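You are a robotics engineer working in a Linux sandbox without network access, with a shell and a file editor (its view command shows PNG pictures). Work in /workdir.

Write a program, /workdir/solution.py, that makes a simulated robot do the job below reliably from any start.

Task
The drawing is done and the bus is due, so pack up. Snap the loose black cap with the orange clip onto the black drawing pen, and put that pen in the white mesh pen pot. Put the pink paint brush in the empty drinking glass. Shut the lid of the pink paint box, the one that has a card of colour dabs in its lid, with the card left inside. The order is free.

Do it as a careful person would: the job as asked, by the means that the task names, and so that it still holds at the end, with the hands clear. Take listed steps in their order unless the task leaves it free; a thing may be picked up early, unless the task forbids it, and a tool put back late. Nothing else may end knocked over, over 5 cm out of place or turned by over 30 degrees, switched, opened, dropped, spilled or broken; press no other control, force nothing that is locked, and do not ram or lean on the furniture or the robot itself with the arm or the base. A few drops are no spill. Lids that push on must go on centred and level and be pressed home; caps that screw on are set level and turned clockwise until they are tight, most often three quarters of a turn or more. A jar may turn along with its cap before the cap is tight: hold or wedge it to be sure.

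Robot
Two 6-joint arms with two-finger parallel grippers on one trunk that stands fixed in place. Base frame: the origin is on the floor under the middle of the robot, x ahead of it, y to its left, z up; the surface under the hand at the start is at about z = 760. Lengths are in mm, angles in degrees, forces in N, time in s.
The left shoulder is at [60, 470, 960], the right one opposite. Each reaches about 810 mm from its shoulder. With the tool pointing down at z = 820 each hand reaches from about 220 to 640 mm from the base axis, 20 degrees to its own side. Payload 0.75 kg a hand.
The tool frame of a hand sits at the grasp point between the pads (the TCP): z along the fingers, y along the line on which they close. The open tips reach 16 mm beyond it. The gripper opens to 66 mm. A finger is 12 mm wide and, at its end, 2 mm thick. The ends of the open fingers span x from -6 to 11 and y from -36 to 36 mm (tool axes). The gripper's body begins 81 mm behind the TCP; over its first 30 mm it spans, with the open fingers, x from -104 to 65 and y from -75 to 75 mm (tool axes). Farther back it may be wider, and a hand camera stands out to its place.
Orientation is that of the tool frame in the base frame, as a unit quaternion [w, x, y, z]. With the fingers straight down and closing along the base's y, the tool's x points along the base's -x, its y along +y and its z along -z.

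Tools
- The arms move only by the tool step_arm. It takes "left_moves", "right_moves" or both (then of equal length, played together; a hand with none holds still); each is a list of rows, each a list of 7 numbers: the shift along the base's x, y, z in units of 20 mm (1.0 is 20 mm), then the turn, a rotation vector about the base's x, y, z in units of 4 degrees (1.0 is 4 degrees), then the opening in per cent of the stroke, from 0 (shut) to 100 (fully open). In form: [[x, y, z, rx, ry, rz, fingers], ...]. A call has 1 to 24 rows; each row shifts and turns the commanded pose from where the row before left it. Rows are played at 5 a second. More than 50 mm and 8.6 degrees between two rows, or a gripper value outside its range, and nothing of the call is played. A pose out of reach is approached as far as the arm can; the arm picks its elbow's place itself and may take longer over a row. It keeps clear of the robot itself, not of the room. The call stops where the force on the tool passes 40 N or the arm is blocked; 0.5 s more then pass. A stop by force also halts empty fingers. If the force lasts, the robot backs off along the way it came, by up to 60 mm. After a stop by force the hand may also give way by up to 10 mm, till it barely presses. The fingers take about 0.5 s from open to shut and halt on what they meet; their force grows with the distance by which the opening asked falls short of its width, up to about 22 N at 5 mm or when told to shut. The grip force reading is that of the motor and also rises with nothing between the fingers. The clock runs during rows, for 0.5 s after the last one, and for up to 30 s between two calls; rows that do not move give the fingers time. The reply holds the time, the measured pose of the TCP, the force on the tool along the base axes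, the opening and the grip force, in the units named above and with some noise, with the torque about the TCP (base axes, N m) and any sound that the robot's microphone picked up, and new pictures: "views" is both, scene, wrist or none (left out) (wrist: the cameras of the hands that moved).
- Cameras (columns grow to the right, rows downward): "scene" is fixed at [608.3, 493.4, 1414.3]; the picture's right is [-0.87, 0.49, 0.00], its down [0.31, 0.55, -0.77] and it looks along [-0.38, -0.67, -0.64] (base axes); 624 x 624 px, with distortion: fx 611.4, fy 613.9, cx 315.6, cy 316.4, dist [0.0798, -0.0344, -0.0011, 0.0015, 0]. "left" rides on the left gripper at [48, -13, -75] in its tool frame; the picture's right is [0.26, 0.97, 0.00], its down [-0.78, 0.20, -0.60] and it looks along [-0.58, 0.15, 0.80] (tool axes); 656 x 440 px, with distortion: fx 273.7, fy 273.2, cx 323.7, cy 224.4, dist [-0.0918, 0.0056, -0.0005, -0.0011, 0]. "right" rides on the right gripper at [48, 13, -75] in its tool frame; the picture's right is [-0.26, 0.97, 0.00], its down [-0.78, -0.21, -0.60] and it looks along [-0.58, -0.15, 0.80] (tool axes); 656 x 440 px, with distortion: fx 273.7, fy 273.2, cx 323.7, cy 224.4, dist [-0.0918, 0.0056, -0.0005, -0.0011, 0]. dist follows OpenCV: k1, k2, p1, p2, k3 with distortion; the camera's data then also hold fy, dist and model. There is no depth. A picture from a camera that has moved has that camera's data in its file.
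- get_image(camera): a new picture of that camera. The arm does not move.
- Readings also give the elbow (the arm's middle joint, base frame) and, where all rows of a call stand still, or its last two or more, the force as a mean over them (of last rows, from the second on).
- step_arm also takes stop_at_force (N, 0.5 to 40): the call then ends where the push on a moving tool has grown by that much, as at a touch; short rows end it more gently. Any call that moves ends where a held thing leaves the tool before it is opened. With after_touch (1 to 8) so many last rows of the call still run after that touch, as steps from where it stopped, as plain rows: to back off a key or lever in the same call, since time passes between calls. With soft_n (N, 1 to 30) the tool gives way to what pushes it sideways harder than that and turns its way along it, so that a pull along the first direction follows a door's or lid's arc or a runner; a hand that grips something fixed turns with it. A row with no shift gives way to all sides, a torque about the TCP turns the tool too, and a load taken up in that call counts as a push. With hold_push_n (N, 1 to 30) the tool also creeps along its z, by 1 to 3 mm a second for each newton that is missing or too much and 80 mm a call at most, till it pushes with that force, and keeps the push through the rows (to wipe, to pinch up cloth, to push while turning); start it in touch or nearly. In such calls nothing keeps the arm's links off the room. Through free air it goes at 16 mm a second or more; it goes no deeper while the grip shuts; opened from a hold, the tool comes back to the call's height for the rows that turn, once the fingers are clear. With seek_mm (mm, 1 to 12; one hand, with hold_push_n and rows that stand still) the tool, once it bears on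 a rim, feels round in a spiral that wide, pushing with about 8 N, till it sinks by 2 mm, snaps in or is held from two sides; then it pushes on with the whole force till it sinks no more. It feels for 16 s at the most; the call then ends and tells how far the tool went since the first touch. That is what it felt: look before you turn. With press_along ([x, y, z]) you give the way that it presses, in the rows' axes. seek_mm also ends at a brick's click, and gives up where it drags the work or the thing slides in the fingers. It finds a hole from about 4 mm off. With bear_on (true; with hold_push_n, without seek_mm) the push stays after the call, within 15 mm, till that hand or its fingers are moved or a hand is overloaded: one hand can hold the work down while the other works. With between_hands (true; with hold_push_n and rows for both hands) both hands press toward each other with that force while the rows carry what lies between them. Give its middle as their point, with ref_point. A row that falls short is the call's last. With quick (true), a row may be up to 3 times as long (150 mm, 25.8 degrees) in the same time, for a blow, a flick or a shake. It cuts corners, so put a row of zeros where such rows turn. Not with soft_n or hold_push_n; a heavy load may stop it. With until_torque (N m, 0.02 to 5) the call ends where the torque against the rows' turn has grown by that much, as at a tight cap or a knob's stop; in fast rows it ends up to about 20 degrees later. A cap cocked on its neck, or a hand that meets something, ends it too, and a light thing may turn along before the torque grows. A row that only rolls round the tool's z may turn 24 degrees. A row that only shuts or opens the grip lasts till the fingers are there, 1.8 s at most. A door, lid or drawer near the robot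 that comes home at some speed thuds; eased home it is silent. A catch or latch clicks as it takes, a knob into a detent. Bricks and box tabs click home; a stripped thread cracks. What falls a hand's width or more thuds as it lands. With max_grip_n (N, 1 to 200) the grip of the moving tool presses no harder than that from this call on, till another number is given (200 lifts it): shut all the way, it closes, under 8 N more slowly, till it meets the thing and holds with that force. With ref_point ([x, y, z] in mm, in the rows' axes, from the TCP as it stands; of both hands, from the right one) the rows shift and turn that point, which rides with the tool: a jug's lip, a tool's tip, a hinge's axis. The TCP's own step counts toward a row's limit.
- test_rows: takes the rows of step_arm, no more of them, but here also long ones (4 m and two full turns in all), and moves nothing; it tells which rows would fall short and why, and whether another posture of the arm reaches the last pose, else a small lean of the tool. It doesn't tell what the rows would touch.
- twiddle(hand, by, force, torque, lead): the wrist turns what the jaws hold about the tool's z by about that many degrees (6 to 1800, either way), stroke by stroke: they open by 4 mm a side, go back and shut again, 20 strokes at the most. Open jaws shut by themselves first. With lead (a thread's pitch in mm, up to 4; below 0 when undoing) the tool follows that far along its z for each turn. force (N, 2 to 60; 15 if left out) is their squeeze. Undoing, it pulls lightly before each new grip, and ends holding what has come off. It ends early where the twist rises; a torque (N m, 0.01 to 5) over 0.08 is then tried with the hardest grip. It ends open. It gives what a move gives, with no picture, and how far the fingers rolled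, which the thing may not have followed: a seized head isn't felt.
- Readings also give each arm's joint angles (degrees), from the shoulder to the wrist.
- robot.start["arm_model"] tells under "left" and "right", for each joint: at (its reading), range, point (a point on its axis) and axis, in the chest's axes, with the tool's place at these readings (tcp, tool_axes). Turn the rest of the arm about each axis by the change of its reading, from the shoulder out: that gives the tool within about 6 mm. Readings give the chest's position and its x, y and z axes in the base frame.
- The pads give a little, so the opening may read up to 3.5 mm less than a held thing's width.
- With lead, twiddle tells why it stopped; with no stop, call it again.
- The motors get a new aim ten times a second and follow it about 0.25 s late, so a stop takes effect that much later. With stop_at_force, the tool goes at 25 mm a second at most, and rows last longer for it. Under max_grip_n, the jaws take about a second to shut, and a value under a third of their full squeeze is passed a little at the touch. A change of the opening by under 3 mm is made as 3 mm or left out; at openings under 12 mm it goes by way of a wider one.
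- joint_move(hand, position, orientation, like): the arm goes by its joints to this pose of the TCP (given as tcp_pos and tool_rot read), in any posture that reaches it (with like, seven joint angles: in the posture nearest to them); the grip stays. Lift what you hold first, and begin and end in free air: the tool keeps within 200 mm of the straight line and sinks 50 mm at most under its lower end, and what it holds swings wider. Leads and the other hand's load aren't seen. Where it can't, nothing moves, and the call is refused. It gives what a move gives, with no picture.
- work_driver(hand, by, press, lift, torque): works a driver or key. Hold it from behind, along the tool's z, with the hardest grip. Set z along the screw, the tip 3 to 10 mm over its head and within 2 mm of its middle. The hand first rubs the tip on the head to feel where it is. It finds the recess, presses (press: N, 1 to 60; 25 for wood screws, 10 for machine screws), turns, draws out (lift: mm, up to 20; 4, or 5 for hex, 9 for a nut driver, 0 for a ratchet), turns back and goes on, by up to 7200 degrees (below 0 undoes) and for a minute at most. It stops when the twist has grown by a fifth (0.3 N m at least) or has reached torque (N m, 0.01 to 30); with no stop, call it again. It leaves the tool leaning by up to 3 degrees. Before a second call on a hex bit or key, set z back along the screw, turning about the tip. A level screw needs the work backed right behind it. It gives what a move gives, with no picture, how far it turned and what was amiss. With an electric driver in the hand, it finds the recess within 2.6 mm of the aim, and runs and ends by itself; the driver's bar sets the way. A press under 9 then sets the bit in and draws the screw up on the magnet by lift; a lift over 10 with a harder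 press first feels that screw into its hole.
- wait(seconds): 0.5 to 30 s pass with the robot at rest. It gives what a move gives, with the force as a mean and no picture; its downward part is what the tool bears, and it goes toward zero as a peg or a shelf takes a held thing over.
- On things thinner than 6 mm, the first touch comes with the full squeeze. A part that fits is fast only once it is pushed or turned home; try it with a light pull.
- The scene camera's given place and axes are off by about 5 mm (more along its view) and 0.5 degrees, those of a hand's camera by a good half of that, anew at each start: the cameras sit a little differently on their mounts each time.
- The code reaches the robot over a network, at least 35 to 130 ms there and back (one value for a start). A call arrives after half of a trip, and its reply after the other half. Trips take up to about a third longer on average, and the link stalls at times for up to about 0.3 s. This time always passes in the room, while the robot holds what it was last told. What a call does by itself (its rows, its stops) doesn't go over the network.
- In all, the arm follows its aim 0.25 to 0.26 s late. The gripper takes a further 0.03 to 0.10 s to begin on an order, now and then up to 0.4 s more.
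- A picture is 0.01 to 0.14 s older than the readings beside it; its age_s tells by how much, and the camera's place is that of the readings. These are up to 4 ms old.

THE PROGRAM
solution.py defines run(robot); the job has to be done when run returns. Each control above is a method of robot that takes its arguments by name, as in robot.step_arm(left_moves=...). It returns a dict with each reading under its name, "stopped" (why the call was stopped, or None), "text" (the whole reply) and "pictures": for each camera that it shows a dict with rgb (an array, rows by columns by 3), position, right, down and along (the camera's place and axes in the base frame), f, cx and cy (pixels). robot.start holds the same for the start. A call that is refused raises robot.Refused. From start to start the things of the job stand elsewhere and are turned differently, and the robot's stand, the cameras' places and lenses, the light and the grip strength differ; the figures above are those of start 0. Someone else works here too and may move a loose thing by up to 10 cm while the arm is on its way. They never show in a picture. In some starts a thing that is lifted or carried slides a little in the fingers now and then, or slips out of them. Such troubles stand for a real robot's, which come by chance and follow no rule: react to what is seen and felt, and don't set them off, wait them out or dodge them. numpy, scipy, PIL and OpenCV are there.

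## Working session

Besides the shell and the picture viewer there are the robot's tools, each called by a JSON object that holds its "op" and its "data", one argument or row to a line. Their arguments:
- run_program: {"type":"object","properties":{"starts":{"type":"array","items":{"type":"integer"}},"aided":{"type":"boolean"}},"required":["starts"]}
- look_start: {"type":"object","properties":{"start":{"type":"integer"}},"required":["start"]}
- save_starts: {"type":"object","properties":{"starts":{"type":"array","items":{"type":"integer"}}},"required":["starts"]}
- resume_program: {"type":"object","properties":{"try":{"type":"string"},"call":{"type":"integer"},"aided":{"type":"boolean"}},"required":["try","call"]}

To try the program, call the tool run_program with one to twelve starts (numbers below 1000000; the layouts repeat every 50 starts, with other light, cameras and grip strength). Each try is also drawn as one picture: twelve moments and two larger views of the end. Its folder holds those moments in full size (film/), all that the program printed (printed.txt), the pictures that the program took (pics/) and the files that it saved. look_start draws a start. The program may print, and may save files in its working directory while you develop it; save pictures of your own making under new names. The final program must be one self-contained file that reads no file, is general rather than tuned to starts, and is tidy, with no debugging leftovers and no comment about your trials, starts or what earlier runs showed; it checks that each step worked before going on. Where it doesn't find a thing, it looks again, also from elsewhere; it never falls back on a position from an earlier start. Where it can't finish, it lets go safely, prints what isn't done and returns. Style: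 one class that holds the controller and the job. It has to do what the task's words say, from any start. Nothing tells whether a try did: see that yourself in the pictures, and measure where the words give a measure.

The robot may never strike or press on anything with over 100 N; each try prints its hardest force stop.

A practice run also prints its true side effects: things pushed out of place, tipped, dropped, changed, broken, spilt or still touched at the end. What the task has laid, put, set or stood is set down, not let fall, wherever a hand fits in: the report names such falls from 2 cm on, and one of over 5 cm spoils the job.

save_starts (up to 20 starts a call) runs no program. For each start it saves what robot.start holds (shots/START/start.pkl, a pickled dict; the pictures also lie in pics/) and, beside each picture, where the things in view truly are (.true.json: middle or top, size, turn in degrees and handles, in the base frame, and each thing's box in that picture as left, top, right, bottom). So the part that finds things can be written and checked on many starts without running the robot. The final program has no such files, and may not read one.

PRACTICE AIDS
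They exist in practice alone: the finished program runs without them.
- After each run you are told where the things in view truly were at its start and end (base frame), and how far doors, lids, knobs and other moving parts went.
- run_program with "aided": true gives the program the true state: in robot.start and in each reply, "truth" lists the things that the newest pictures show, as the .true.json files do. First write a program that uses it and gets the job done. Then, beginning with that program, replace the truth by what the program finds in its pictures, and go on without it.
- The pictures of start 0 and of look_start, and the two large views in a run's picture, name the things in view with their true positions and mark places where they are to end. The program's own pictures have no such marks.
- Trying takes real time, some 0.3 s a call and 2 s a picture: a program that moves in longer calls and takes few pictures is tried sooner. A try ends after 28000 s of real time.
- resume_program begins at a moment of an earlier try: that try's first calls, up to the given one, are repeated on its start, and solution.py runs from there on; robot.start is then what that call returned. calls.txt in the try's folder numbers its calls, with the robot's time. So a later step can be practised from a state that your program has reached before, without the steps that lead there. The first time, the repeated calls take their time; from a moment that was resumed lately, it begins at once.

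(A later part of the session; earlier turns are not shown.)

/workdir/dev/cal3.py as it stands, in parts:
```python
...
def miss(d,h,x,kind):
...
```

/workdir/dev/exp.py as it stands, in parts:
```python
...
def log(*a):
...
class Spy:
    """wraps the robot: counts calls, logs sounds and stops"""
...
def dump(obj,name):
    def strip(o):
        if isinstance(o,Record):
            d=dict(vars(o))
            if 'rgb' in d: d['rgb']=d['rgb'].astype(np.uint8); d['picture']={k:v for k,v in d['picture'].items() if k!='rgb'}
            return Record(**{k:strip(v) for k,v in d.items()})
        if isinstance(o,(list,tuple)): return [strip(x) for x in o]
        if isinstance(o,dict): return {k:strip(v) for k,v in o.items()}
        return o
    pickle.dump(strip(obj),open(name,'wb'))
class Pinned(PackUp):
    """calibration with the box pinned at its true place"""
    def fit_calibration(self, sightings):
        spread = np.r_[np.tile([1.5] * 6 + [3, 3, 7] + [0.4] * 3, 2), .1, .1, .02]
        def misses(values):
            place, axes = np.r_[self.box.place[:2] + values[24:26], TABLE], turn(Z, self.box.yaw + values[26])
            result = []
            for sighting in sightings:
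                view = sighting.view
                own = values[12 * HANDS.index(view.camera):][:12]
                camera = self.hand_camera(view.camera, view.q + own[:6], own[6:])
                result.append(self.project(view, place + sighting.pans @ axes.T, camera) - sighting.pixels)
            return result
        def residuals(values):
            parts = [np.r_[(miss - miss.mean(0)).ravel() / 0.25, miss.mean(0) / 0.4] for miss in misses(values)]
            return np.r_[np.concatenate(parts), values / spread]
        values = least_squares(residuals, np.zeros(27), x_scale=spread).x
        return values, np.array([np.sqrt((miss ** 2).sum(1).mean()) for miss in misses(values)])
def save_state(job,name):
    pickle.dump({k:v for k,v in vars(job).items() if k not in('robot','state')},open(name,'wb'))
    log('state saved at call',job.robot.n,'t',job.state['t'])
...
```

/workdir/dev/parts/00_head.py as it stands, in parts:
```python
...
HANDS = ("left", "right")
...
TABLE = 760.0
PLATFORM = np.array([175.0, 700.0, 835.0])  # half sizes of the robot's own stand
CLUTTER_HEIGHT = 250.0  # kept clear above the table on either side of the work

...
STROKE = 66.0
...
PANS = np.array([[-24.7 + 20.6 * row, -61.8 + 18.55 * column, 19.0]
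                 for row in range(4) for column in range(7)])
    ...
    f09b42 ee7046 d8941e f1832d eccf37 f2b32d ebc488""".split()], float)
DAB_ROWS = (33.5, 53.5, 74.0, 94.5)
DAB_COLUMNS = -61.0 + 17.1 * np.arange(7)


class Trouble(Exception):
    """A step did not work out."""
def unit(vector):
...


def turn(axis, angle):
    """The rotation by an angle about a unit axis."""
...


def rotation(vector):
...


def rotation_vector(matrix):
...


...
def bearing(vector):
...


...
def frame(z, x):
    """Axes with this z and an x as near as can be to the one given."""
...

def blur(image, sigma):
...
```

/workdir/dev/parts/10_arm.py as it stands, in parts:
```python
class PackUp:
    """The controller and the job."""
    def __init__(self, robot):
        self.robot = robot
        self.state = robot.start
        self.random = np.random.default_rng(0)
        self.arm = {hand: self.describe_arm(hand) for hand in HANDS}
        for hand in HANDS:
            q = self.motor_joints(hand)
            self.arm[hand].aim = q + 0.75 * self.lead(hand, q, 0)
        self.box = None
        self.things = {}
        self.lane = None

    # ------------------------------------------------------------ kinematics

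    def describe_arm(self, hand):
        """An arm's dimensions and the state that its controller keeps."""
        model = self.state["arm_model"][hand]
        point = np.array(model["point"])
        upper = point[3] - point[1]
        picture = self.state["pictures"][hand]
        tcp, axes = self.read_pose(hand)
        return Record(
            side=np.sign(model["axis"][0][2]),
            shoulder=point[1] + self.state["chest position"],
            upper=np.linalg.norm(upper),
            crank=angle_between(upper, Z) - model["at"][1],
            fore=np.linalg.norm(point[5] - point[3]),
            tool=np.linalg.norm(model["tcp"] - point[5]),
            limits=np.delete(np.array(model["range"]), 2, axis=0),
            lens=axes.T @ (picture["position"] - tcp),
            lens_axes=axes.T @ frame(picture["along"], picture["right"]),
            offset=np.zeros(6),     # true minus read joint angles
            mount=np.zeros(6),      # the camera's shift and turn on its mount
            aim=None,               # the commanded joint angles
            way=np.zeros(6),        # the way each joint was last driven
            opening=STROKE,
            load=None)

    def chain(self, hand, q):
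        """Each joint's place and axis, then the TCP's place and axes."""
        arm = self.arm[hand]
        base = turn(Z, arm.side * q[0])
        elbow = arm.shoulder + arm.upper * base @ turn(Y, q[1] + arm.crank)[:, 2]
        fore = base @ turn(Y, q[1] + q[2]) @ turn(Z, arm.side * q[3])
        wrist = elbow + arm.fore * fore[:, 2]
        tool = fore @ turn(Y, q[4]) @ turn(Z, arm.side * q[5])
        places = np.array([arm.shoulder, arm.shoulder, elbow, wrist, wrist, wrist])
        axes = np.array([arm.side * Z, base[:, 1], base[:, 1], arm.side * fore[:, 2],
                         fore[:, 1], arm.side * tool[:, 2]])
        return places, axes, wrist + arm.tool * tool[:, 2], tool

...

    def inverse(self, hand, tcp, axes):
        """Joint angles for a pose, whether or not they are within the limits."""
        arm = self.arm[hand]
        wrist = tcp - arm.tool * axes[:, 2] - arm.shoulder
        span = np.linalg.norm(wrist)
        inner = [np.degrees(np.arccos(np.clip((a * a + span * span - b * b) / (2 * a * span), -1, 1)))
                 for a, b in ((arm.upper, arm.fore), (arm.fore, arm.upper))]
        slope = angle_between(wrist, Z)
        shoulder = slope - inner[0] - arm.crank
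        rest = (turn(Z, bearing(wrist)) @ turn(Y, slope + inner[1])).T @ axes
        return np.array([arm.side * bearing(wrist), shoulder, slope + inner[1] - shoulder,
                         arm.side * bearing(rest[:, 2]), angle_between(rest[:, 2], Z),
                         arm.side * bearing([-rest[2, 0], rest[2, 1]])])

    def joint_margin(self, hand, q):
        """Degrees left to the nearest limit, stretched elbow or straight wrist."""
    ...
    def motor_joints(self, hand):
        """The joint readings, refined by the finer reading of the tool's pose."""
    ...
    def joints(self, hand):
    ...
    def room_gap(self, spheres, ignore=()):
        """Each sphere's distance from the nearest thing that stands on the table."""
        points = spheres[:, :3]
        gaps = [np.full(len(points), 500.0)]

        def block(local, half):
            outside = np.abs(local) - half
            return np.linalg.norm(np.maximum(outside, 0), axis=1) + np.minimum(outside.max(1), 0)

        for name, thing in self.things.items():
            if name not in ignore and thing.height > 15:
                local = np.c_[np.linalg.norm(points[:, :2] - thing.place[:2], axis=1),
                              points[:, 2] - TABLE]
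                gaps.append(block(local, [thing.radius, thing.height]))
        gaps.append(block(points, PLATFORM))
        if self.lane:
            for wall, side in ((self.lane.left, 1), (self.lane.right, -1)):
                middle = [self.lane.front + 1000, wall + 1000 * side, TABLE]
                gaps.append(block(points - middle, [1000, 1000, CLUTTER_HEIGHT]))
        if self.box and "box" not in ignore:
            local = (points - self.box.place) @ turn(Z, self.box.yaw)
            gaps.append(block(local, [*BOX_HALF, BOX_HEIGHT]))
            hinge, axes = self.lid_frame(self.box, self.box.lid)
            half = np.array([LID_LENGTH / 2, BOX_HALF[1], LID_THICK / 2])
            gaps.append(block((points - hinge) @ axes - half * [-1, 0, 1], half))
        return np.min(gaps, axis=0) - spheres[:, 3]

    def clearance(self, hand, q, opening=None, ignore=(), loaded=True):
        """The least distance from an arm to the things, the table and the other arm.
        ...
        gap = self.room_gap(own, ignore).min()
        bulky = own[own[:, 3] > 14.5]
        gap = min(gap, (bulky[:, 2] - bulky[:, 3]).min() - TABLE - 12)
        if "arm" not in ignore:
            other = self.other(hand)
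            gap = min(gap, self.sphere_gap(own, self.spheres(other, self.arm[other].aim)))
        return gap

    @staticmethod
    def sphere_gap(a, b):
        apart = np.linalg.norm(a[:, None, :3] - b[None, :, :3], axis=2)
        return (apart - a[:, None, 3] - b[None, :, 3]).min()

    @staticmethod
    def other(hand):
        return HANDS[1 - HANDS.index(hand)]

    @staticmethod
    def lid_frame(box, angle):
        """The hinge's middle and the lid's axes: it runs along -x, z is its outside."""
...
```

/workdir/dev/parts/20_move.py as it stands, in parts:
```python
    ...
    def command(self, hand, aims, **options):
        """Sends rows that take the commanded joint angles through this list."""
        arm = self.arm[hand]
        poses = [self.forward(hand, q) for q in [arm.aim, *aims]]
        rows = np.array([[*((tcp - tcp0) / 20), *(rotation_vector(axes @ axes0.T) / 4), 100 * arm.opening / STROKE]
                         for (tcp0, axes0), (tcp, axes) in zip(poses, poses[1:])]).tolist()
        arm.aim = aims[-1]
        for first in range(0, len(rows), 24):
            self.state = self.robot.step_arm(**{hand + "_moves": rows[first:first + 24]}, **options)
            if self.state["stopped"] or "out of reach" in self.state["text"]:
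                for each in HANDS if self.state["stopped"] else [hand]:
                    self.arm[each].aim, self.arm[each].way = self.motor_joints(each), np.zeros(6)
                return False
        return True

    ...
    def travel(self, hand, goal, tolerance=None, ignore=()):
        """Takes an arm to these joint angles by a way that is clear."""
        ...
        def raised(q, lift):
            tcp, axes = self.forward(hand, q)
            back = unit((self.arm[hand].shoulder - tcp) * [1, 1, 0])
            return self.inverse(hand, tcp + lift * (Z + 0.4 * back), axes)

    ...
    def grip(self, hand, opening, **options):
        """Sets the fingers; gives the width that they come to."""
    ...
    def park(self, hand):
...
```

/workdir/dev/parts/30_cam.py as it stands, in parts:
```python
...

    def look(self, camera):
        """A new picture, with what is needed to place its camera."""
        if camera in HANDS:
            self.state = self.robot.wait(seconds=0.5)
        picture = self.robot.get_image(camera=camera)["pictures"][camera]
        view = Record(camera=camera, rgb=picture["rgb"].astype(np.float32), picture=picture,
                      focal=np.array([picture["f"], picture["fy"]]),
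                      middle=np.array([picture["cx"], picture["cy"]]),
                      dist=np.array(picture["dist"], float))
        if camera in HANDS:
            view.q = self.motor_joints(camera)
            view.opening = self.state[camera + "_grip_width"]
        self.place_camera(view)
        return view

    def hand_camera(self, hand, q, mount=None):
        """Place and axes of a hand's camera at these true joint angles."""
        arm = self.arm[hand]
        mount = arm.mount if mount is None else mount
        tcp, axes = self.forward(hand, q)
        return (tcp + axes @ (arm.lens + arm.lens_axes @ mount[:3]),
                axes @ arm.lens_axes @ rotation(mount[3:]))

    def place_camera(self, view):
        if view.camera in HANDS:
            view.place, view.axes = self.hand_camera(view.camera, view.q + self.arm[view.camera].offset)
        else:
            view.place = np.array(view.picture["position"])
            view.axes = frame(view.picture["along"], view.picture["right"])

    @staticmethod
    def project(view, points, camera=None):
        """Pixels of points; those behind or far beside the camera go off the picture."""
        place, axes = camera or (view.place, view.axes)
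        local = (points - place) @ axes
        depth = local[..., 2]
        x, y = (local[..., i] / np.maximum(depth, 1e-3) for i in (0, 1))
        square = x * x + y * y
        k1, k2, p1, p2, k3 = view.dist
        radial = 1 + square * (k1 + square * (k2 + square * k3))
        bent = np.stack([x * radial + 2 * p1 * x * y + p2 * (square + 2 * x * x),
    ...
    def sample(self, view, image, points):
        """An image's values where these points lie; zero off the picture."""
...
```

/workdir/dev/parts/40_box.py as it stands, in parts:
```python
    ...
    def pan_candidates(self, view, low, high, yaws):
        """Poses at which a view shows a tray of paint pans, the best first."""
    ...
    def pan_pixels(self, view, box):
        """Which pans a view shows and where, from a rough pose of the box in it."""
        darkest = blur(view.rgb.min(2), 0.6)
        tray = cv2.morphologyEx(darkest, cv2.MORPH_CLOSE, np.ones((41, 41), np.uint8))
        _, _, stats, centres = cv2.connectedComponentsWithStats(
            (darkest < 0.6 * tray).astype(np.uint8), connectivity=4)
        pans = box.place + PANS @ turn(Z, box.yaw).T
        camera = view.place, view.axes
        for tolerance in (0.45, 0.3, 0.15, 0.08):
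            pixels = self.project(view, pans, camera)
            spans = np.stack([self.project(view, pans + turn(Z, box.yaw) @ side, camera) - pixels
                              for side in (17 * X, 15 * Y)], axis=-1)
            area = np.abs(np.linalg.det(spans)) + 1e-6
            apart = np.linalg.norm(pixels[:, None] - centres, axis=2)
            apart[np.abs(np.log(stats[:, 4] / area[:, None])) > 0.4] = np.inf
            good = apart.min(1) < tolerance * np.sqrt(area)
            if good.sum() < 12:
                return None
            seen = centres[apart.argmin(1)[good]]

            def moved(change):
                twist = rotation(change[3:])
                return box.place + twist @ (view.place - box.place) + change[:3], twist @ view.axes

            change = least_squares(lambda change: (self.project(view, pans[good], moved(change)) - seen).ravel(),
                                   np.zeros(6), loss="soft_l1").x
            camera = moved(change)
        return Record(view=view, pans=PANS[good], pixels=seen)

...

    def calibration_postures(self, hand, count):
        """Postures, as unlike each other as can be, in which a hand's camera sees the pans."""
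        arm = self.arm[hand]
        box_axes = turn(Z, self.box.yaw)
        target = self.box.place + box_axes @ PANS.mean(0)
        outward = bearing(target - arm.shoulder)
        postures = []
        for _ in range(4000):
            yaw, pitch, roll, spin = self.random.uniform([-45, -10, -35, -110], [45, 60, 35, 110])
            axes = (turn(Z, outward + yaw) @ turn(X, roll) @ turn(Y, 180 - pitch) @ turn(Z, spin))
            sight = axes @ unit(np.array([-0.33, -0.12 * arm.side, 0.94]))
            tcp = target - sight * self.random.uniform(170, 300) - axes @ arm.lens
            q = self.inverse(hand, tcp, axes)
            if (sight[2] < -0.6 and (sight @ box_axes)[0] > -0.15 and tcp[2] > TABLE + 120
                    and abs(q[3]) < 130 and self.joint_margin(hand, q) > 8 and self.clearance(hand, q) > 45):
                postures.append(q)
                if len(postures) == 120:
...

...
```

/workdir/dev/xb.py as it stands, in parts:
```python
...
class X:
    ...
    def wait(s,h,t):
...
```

```bash
cd /workdir
python3 - <<'E'
p='/workdir/dev/parts/10_arm.py'; s=open(p).read()
s=s.replace('''        self.lane = None
''','''        self.lane = None
        self.floor = TABLE + VESSEL_ROOM
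''')
s=s.replace('''            mount=np.zeros(6), ''','''            stand=np.eye(3),        # how the arm's base is tilted
            mount=np.zeros(6), ''')
a=s.index('    def chain'); b=s.index('    def inverse')
s=s[:a]+'''    def chain(self, hand, q, stand=None):
        """Each joint's place and axis, then the TCP's place and axes."""
        arm = self.arm[hand]
        base = (arm.stand if stand is None else stand) @ turn(Z, arm.side * q[0])
        elbow = arm.shoulder + arm.upper * base @ turn(Y, q[1] + arm.crank)[:, 2]
        fore = base @ turn(Y, q[1] + q[2]) @ turn(Z, arm.side * q[3])
        wrist = elbow + arm.fore * fore[:, 2]
        tool = fore @ turn(Y, q[4]) @ turn(Z, arm.side * q[5])
        places = np.array([arm.shoulder, arm.shoulder, elbow, wrist, wrist, wrist])
        axes = np.array([arm.side * base[:, 2], base[:, 1], base[:, 1], arm.side * fore[:, 2],
                         fore[:, 1], arm.side * tool[:, 2]])
        return places, axes, wrist + arm.tool * tool[:, 2], tool

    def forward(self, hand, q):
        return self.chain(hand, q)[2:]

    def nominal(self, hand, q):
        """The pose that the robot itself reckons for these joint readings."""
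        return self.chain(hand, q, np.eye(3))[2:]

    def jacobian(self, hand, q):
        places, axes, tcp, _ = self.chain(hand, q)
        return np.vstack([np.radians(np.cross(axes, tcp - places)).T, axes.T])

'''+s[b:]
s=s.replace("wrist = tcp - arm.tool * axes[:, 2] - arm.shoulder","wrist = (tcp - arm.tool * axes[:, 2] - arm.shoulder) @ arm.stand")
s=s.replace("rest = (turn(Z, bearing(wrist))","rest = (arm.stand @ turn(Z, bearing(wrist))")
s=s.replace('''        tcp, axes = self.forward(hand, q)
        read_tcp''','''        tcp, axes = self.nominal(hand, q)
        read_tcp''')
s=s.replace("gaps = [np.full(len(points), 500.0)]","gaps = [points[:, 2] - self.floor]")
open(p,'w').write(s)
p='/workdir/dev/parts/20_move.py'; s=open(p).read()
s=s.replace("poses = [self.forward(hand, q) for q in [arm.aim, *aims]]","poses = [self.nominal(hand, q) for q in [arm.aim, *aims]]")
open(p,'w').write(s)
p='/workdir/dev/parts/00_head.py'; s=open(p).read()
s=s.replace('''CLUTTER_HEIGHT =''','''VESSEL_ROOM = 105.0  # kept clear above the table until the pot and the glass are found
CLUTTER_HEIGHT =''')
s=s.replace('''DAB_ROWS = (33.5, 53.5, 74.0, 94.5)
DAB_COLUMNS = -61.0 + 17.1 * np.arange(7)
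''','''DABS = np.array([[-33.5 - 20.3 * row, -61.0 + 17.1 * column, 4.5]  # in the lid's frame
                 for row in range(4) for column in range(7)])
''')
open(p,'w').write(s)
p='/workdir/dev/parts/30_cam.py'; s=open(p).read()
a=s.index('    def look'); b=s.index('    @staticmethod\n    def project')
s=s[:a]+'''    def look(self, camera):
        """A new picture, with what is needed to place its camera."""
        if camera in HANDS:
            self.state = self.robot.wait(seconds=0.5)
        picture = self.robot.get_image(camera=camera)["pictures"][camera]
        view = Record(camera=camera, rgb=picture["rgb"].astype(np.float32),
                      focal=np.array([picture["f"], picture["fy"]]),
                      middle=np.array([picture["cx"], picture["cy"]]),
                      dist=np.array(picture["dist"], float),
                      place=np.array(picture["position"]), axes=frame(picture["along"], picture["right"]))
        if camera in HANDS:
            view.q = self.motor_joints(camera)
            view.opening = self.state[camera + "_grip_width"]
            view.place, view.axes = self.hand_camera(camera, view.q)
        return view

    def hand_camera(self, hand, reading):
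        """Place and axes of a hand's camera at these joint readings."""
        arm = self.arm[hand]
        tcp, axes = self.forward(hand, reading + arm.offset)
        return (tcp + axes @ (arm.lens + arm.lens_axes @ arm.mount[:3]),
                axes @ arm.lens_axes @ rotation(arm.mount[3:]))

    def vantages(self, hand, target, distances, count, steep=0.6, accept=None):
        """Postures, as unlike each other as can be, from which a hand's camera sees a point."""
        arm = self.arm[hand]
        outward = bearing(target - arm.shoulder)
        postures = []
        for _ in range(3000):
            yaw, pitch, roll, spin = self.random.uniform([-45, -15, -35, -110], [45, 65, 35, 110])
            axes = turn(Z, outward + yaw) @ turn(X, roll) @ turn(Y, 180 - pitch) @ turn(Z, spin)
            sight = axes @ unit(np.array([-0.33, -0.12 * arm.side, 0.94]))
            if sight[2] > -steep or (accept and not accept(sight)):
                continue
            q = self.inverse(hand, target - sight * self.random.uniform(*distances) - axes @ arm.lens, axes)
            if abs(q[3]) < 130 and self.joint_margin(hand, q) > 10 and self.clearance(hand, q, STROKE) > 30:
                postures.append(q)
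                if len(postures) == 14 * count:
                    break
        if not postures:
            return []
        scaled = np.array(postures) * [2, 1.5, 1, 1, 1.5, 0.6]
        chosen = [np.abs(postures - self.joints(hand)).max(1).argmin()]
        while len(chosen) < min(count, len(postures)):
            chosen.append(np.linalg.norm(scaled[:, None] - scaled[chosen], axis=2).min(1).argmax())
        return sorted((postures[i] for i in chosen), key=lambda q: abs(q[5] - postures[chosen[0]][5]))

    def look_at(self, hand, target, distances, count, **options):
        """Pictures of a point from several sides."""
        views = []
        for q in self.vantages(hand, target, distances, count, **options):
            self.travel(hand, q)
            if not self.arm[hand].load and self.arm[hand].opening < STROKE:
                self.grip(hand, STROKE)
            views.append(self.look(hand))
        return views

'''+s[b:]
open(p,'w').write(s)
p='/workdir/dev/parts/40_box.py'; s=open(p).read()
s=s.replace("return Record(view=view, pans=PANS[good], pixels=seen)","return Record(view=view, pans=PANS[good], pixels=seen, camera=camera)")
a=s.index('    def calibration_postures')
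s=s[:a]+'''    def lid_opening(self, view, box, camera=None):
        """The angle at which a view shows the card of dabs in a box's lid, and how clearly."""
        paint = blur(view.rgb.max(2) - view.rgb.min(2) + (255 - view.rgb.min(2)) / 2, 0.7)
        seen = Record(**{**vars(view), **dict(zip(("place", "axes"), camera or ()))})
        best = 0.0, 0.0
        for angle in np.arange(40, 186, 1.5):
            hinge, axes = self.lid_frame(box, angle)
            dabs, between = (self.sample(seen, paint, hinge + (DABS + shift) @ axes.T)
                             for shift in ([0, 0, 0], [10, 8.5, 0]))
            if (seen.place - hinge) @ axes[:, 2] < 0:
                best = max(best, (np.median((dabs - between) * (between > 0)), angle))
        return best[::-1]

    def find_box(self):
        """Looks from above for a tray of pans with a card of dabs in its lid."""
        for ahead, side, tilt in itertools.product((250, 300), (170, -170, 330, -330), (8, 25)):
            hand = HANDS[side < 0]
            self.park(self.other(hand))
            self.travel(hand, self.inverse(hand, np.array([ahead, side, 1070.0]), turn(Y, -tilt) @ frame(-Z, -X)))
            view = self.look(hand)
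            for box in self.pan_candidates(view, [200, side - 400], [800, side + 400], np.arange(-180, 180, 6))[:3]:
                sighting = self.pan_pixels(view, box)
                if sighting:
                    box.lid, contrast = self.lid_opening(view, box, sighting.camera)
                    if contrast > 25:
                        self.box = box
                        self.lane = Record(front=box.place[0] - 60, left=box.place[1] + 210,
                                           right=box.place[1] - 640)
                        return
        raise Trouble("the paint box with the card of dabs was not found")

    def fit_calibration(self, sightings):
        """Fits the arms' errors and the box's pose to the pans seen; gives each sighting's miss."""
        spread = np.r_[np.tile([2, 0.7, 0.7, 3, 3, 3, 2, 2, 7, 0.3, 0.3, 0.3, 0.5, 0.5], 2), 100, 100, 20]
        place, yaw = self.box.place, self.box.yaw

        def misses(values):
            for arm, own in zip(self.arm.values(), values[:28].reshape(2, 14)):
                arm.offset, arm.mount, arm.stand = own[:6], own[6:12], rotation([*own[12:], 0])
            self.box.place, self.box.yaw = place + [*values[28:30], 0], yaw + values[30]
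            return [self.project(each.view, self.box.place + each.pans @ turn(Z, self.box.yaw).T,
                                 self.hand_camera(each.view.camera, each.view.q)) - each.pixels
                    for each in sightings]

        def residuals(values):
            # A shift of the whole grid in a picture is mostly play in the joints.
            parts = [np.r_[(miss - miss.mean(0)).ravel() / 0.25, miss.mean(0) / 0.4] for miss in misses(values)]
            return np.r_[np.concatenate(parts), values / spread]

        values = least_squares(residuals, np.zeros(31), x_scale=spread).x
        return np.array([np.sqrt((miss ** 2).sum(1).mean()) for miss in misses(values)])

    def calibrate(self):
        """Finds where the hands and their cameras truly are, with the pans as the target."""
        sightings = []
        for hand in HANDS:
            self.park(self.other(hand))
            axes = turn(Z, self.box.yaw)
            views = self.look_at(hand, self.box.place + axes @ PANS.mean(0), (190, 320), 9,
                                 accept=lambda sight: sight @ axes[:, 0] > -0.15)
            sightings += filter(None, map(self.sight_pans, views))
        while min(sum(each.view.camera == hand for each in sightings) for hand in HANDS) >= 6:
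            errors = self.fit_calibration(sightings)
            if errors.max() < 2:
                for each in sightings:
                    each.view.place, each.view.axes = self.hand_camera(each.view.camera, each.view.q)
                self.box.lid = max((self.lid_opening(each.view, self.box) for each in sightings),
                                   key=lambda found: found[1])[0]
                return sightings, errors
            sightings.pop(errors.argmax())
        raise Trouble("too few good views of the paint pans")

    def survey(self):
        """Pictures that cover the table where the hands may work."""
        views = []
        for hand in HANDS[::-1]:
            self.park(self.other(hand))
            for y in np.arange(self.lane.right + 130, self.lane.left - 150, 140):
                for x in self.lane.front + np.array([30, 190]):
                    if (y > 50) == (hand == "left"):
                        views += self.look_at(hand, np.array([x, y, TABLE]), (250, 300), 1, steep=0.85)
        return views

'''
open(p,'w').write(s)
p='/workdir/dev/exp.py'; s=open(p).read()
a=s.index('class Pinned'); b=s.index('def save_state')
s=s[:a]+s[b:]
s=s.replace("; d['picture']={k:v for k,v in d['picture'].items() if k!='rgb'}","")
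open(p,'w').write(s)
E
dev/build.sh
cat > solution.py <<'E'
import sys; sys.path.insert(0,'/workdir/dev')
from exp import *
def run(robot):
    job=PackUp(Spy(robot)); t0=time.process_time()
    job.find_box(); log('box',job.box,job.robot.n,time.process_time()-t0)
    s,e=job.calibrate(); log('cal',job.box,len(s),e,job.robot.n,time.process_time()-t0)
    for h in HANDS: log(job.arm[h].offset,job.arm[h].mount,rotation_vector(job.arm[h].stand))
    t1=dict(job.robot.truth)
    views=job.survey(); log('survey',len(views),job.robot.n,job.state['t'],time.process_time()-t0)
    save_state(job,'survey.state')
    dump(dict(cal=[x.view for x in s],views=views,arm=job.arm,box=job.box,lane=job.lane,truth=job.robot.truth,t1=t1),'views.pkl')
E
```

```text
(no output)
```

{"op": "run_program", "data": {
  "starts": [0,16],
  "aided": true
}}

```text
start 0: the program ran to its end; ended at 171 s after 101 calls; force stops 0; side effects: none; picture: runs/017_start0/film.png
truly, at the start (base frame, mm): black drawing pen middle [480.0, -103.0, 765.0], turned 0.0 degrees; pen pot middle [560.0, -130.0, 809.0], turned -90.0 degrees; round paint brush middle [390.0, -248.0, 763.0], turned -69.0 degrees; drinking glass middle [484.0, -276.0, 813.0], turned 173.0 degrees; new paint box lid middle [489.0, 80.0, 836.0], turned to 112.7 degrees (shut 0.0, open 185.0); new umber paint pan middle [375.0, 92.0, 775.0], turned -90.0 degrees; new olive paint pan middle [375.0, 74.0, 775.0], turned -90.0 degrees; new sap green paint pan middle [375.0, 111.0, 775.0], turned -90.0 degrees; new sepia paint pan middle [375.0, 55.0, 775.0], turned -90.0 degrees; new sienna paint pan middle [375.0, 130.0, 775.0], turned -90.0 degrees; colour swatch card middle [487.0, 80.0, 834.0],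 turned -90.0 degrees; new slate paint pan middle [375.0, 37.0, 775.0], turned -90.0 degrees; new indigo paint pan middle [396.0, 92.0, 775.0], turned -90.0 degrees; new turquoise paint pan middle [396.0, 74.0, 775.0], turned -90.0 degrees; new black paint pan middle [375.0, 18.0, 775.0], turned -90.0 degrees; new sky blue paint pan middle [396.0, 111.0, 775.0], turned -90.0 degrees
truly, at the end (base frame, mm): black drawing pen middle [480.0, -103.0, 765.0], turned 0.0 degrees; pen pot middle [560.0, -130.0, 809.0], turned -90.0 degrees; round paint brush middle [390.0, -248.0, 763.0], turned -69.0 degrees; drinking glass middle [484.0, -276.0, 813.0], turned 173.0 degrees; new paint box lid middle [489.0, 80.0, 836.0], turned to 112.7 degrees (shut 0.0, open 185.0); colour swatch card middle [487.0, 80.0, 834.0], turned -90.0 degrees; new sand paint pan middle [437.0, 130.0, 775.0], turned -90.0 degrees; new rose red paint pan middle [416.0, 130.0, 775.0], turned -90.0 degrees; new deep yellow paint pan middle [437.0, 111.0, 775.0], turned -90.0 degrees; new vermilion paint pan middle [416.0, 111.0, 775.0], turned -90.0 degrees; new teal paint pan middle [396.0, 130.0, 775.0], turned -90.0 degrees; new lemon yellow paint pan middle [437.0, 92.0, 775.0], turned -90.0 degrees; new sky blue paint pan middle [396.0, 111.0, 775.0], turned -90.0 degrees; new magenta paint pan middle [416.0, 92.0, 775.0], turned -90.0 degrees; new sienna paint pan middle [375.0, 130.0, 775.0], turned -90.0 degrees; new orange paint pan middle [437.0, 74.0, 775.0], turned -90.0 degrees
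truly, parts that move: new paint box lid turns from 0 (shut) to 185 (open) degrees: 112.7 at the start, 112.7 to 112.7 on the way, 112.7 at the end; desk lamp switch slides from 0 (shut) to 2 (open) mm: -0 at the start, -0 to -0 on the way, -0 at the end; pocket journal cover turns from 0 (shut) to 180 (open) degrees: 180 at the start, 180 to 180 on the way, 180 at the end; top sketchbook page turns from 0 (shut) to 178 (open) degrees: -0 at the start, -0 to -0 on the way, -0 at the end

start 16: the program ran to its end; ended at 171 s after 98 calls; force stops 0; side effects: none; picture: runs/017_start16/film.png
truly, at the start (base frame, mm): black drawing pen middle [530.0, 97.0, 765.0], turned 0.0 degrees; pen pot middle [593.0, 52.0, 809.0], turned -97.0 degrees; round paint brush middle [421.0, -73.0, 763.0], turned -31.0 degrees; drinking glass middle [535.0, -204.0, 813.0], turned -168.0 degrees; new paint box lid middle [539.0, 280.0, 836.0], turned to 112.7 degrees (shut 0.0, open 185.0); colour swatch card middle [537.0, 280.0, 834.0], turned -90.0 degrees; new slate paint pan middle [425.0, 237.0, 775.0], turned -90.0 degrees; new black paint pan middle [425.0, 218.0, 775.0], turned -90.0 degrees; new sepia paint pan middle [425.0, 255.0, 775.0], turned -90.0 degrees; black pen cap middle [440.0, 179.0, 778.0], turned -90.0 degrees; new olive paint pan middle [425.0, 274.0, 775.0], turned -90.0 degrees; new cobalt paint pan middle [446.0, 237.0, 775.0], turned -90.0 degrees; new deep green paint pan middle [446.0, 218.0, 775.0], turned -90.0 degrees; new umber paint pan middle [425.0, 292.0, 775.0], turned -90.0 degrees; new mint green paint pan middle [446.0, 255.0, 775.0], turned -90.0 degrees; new turquoise paint pan middle [446.0, 274.0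, 775.0], turned -90.0 degrees
truly, at the end (base frame, mm): black drawing pen middle [530.0, 97.0, 765.0], turned 0.0 degrees; pen pot middle [593.0, 52.0, 809.0], turned -97.0 degrees; round paint brush middle [421.0, -73.0, 763.0], turned -31.0 degrees; drinking glass middle [535.0, -204.0, 813.0], turned -168.0 degrees; new paint box lid middle [539.0, 280.0, 836.0], turned to 112.7 degrees (shut 0.0, open 185.0); colour swatch card middle [537.0, 280.0, 834.0], turned -90.0 degrees; new sand paint pan middle [487.0, 330.0, 775.0], turned -90.0 degrees; new deep yellow paint pan middle [487.0, 311.0, 775.0], turned -90.0 degrees; new rose red paint pan middle [466.0, 330.0, 775.0], turned -90.0 degrees; new lemon yellow paint pan middle [487.0, 292.0, 775.0], turned -90.0 degrees; new vermilion paint pan middle [466.0, 311.0, 775.0], turned -90.0 degrees; new magenta paint pan middle [466.0, 292.0, 775.0], turned -90.0 degrees; new orange paint pan middle [487.0, 274.0, 775.0], turned -90.0 degrees; new teal paint pan middle [446.0, 330.0, 775.0], turned -90.0 degrees; new sky blue paint pan middle [446.0, 311.0, 775.0], turned -90.0 degrees; new crimson paint pan middle [466.0, 274.0, 775.0], turned -90.0 degrees
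truly, parts that move: new paint box lid turns from 0 (shut) to 185 (open) degrees: 112.7 at the start, 112.7 to 112.7 on the way, 112.7 at the end
```

```bash
cd /workdir && cat runs/017*/out.txt
```

```text
box namespace(score=np.float32(0.7303187), yaw=np.int64(-6), lid=np.float64(112.0), place=array([395.48,  85.76, 760.  ])) 8 5.191976598
cal namespace(score=np.float32(0.7303187), yaw=np.float64(-0.0025588463024348584), lid=np.float64(113.5), place=array([399.85,  80.14, 760.  ])) 18 [0.33 0.34 0.39 0.27 0.29 0.29 0.39 0.37 0.22 0.2  0.17 0.29 0.33 0.26 0.21 0.23 0.19 0.24] 69 13.161433392000001
[-0.27 -0.1  -0.06  0.22 -0.16  2.55] [-0.67  2.08 -2.94 -0.08  0.06  0.03] [-0.36  0.65  0.  ]
[-0.13  0.08  0.17  0.28 -0.43  0.64] [-1.93 -2.65 12.92 -0.14 -0.09 -0.02] [0.15 0.07 0.  ]
survey 10 101 170.5 13.807327089000001
state saved at call 101 t 170.5
box namespace(score=np.float32(0.64596546), yaw=np.int64(0), lid=np.float64(113.5), place=array([406.8 , 283.15, 760.  ])) 4 2.644902128
cal namespace(score=np.float32(0.64596546), yaw=np.float64(-1.0081380154100608), lid=np.float64(115.0), place=array([452.57, 278.23, 760.  ])) 17 [0.24 0.4  0.29 0.52 0.47 0.62 0.64 0.37 0.23 0.37 0.31 0.29 0.26 0.32 0.31 0.3  0.31] 65 10.703694915
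[ 2.02 -0.09 -0.41 -4.51 -1.34  0.33] [-1.52  1.67 -1.81  0.02 -0.07 -0.02] [-0.02  0.49  0.  ]
[-1.27  0.26  0.22  2.17  1.49  2.91] [ 1.97 -0.34 -0.92  0.28 -0.03 -0.04] [-0.16 -0.62  0.  ]
survey 10 98 170.6 11.345241127
state saved at call 98 t 170.6
```

```bash
cd /workdir; ls; ls dev dev/parts; wc dev/parts/*
```

```text
dev
pics
runs
shots
solution.py
start0
view
dev:
__pycache__
build.sh
cal2.py
cal3.py
cal4.py
cal5.py
cal_004_start0.pkl
cal_004_start4.pkl
capx.py
core.py
exp.py
fit.py
fr.py
fr2.py
mont.py
ov.py
parts
pnp.py
truth.py
xb.py

dev/parts:
00_head.py
10_arm.py
20_move.py
30_cam.py
40_box.py
  100   527  3444 dev/parts/00_head.py
  185   988  8830 dev/parts/10_arm.py
  171  1097  8792 dev/parts/20_move.py
  113   684  6183 dev/parts/30_cam.py
  159   981  8928 dev/parts/40_box.py
  728  4277 36177 total
```

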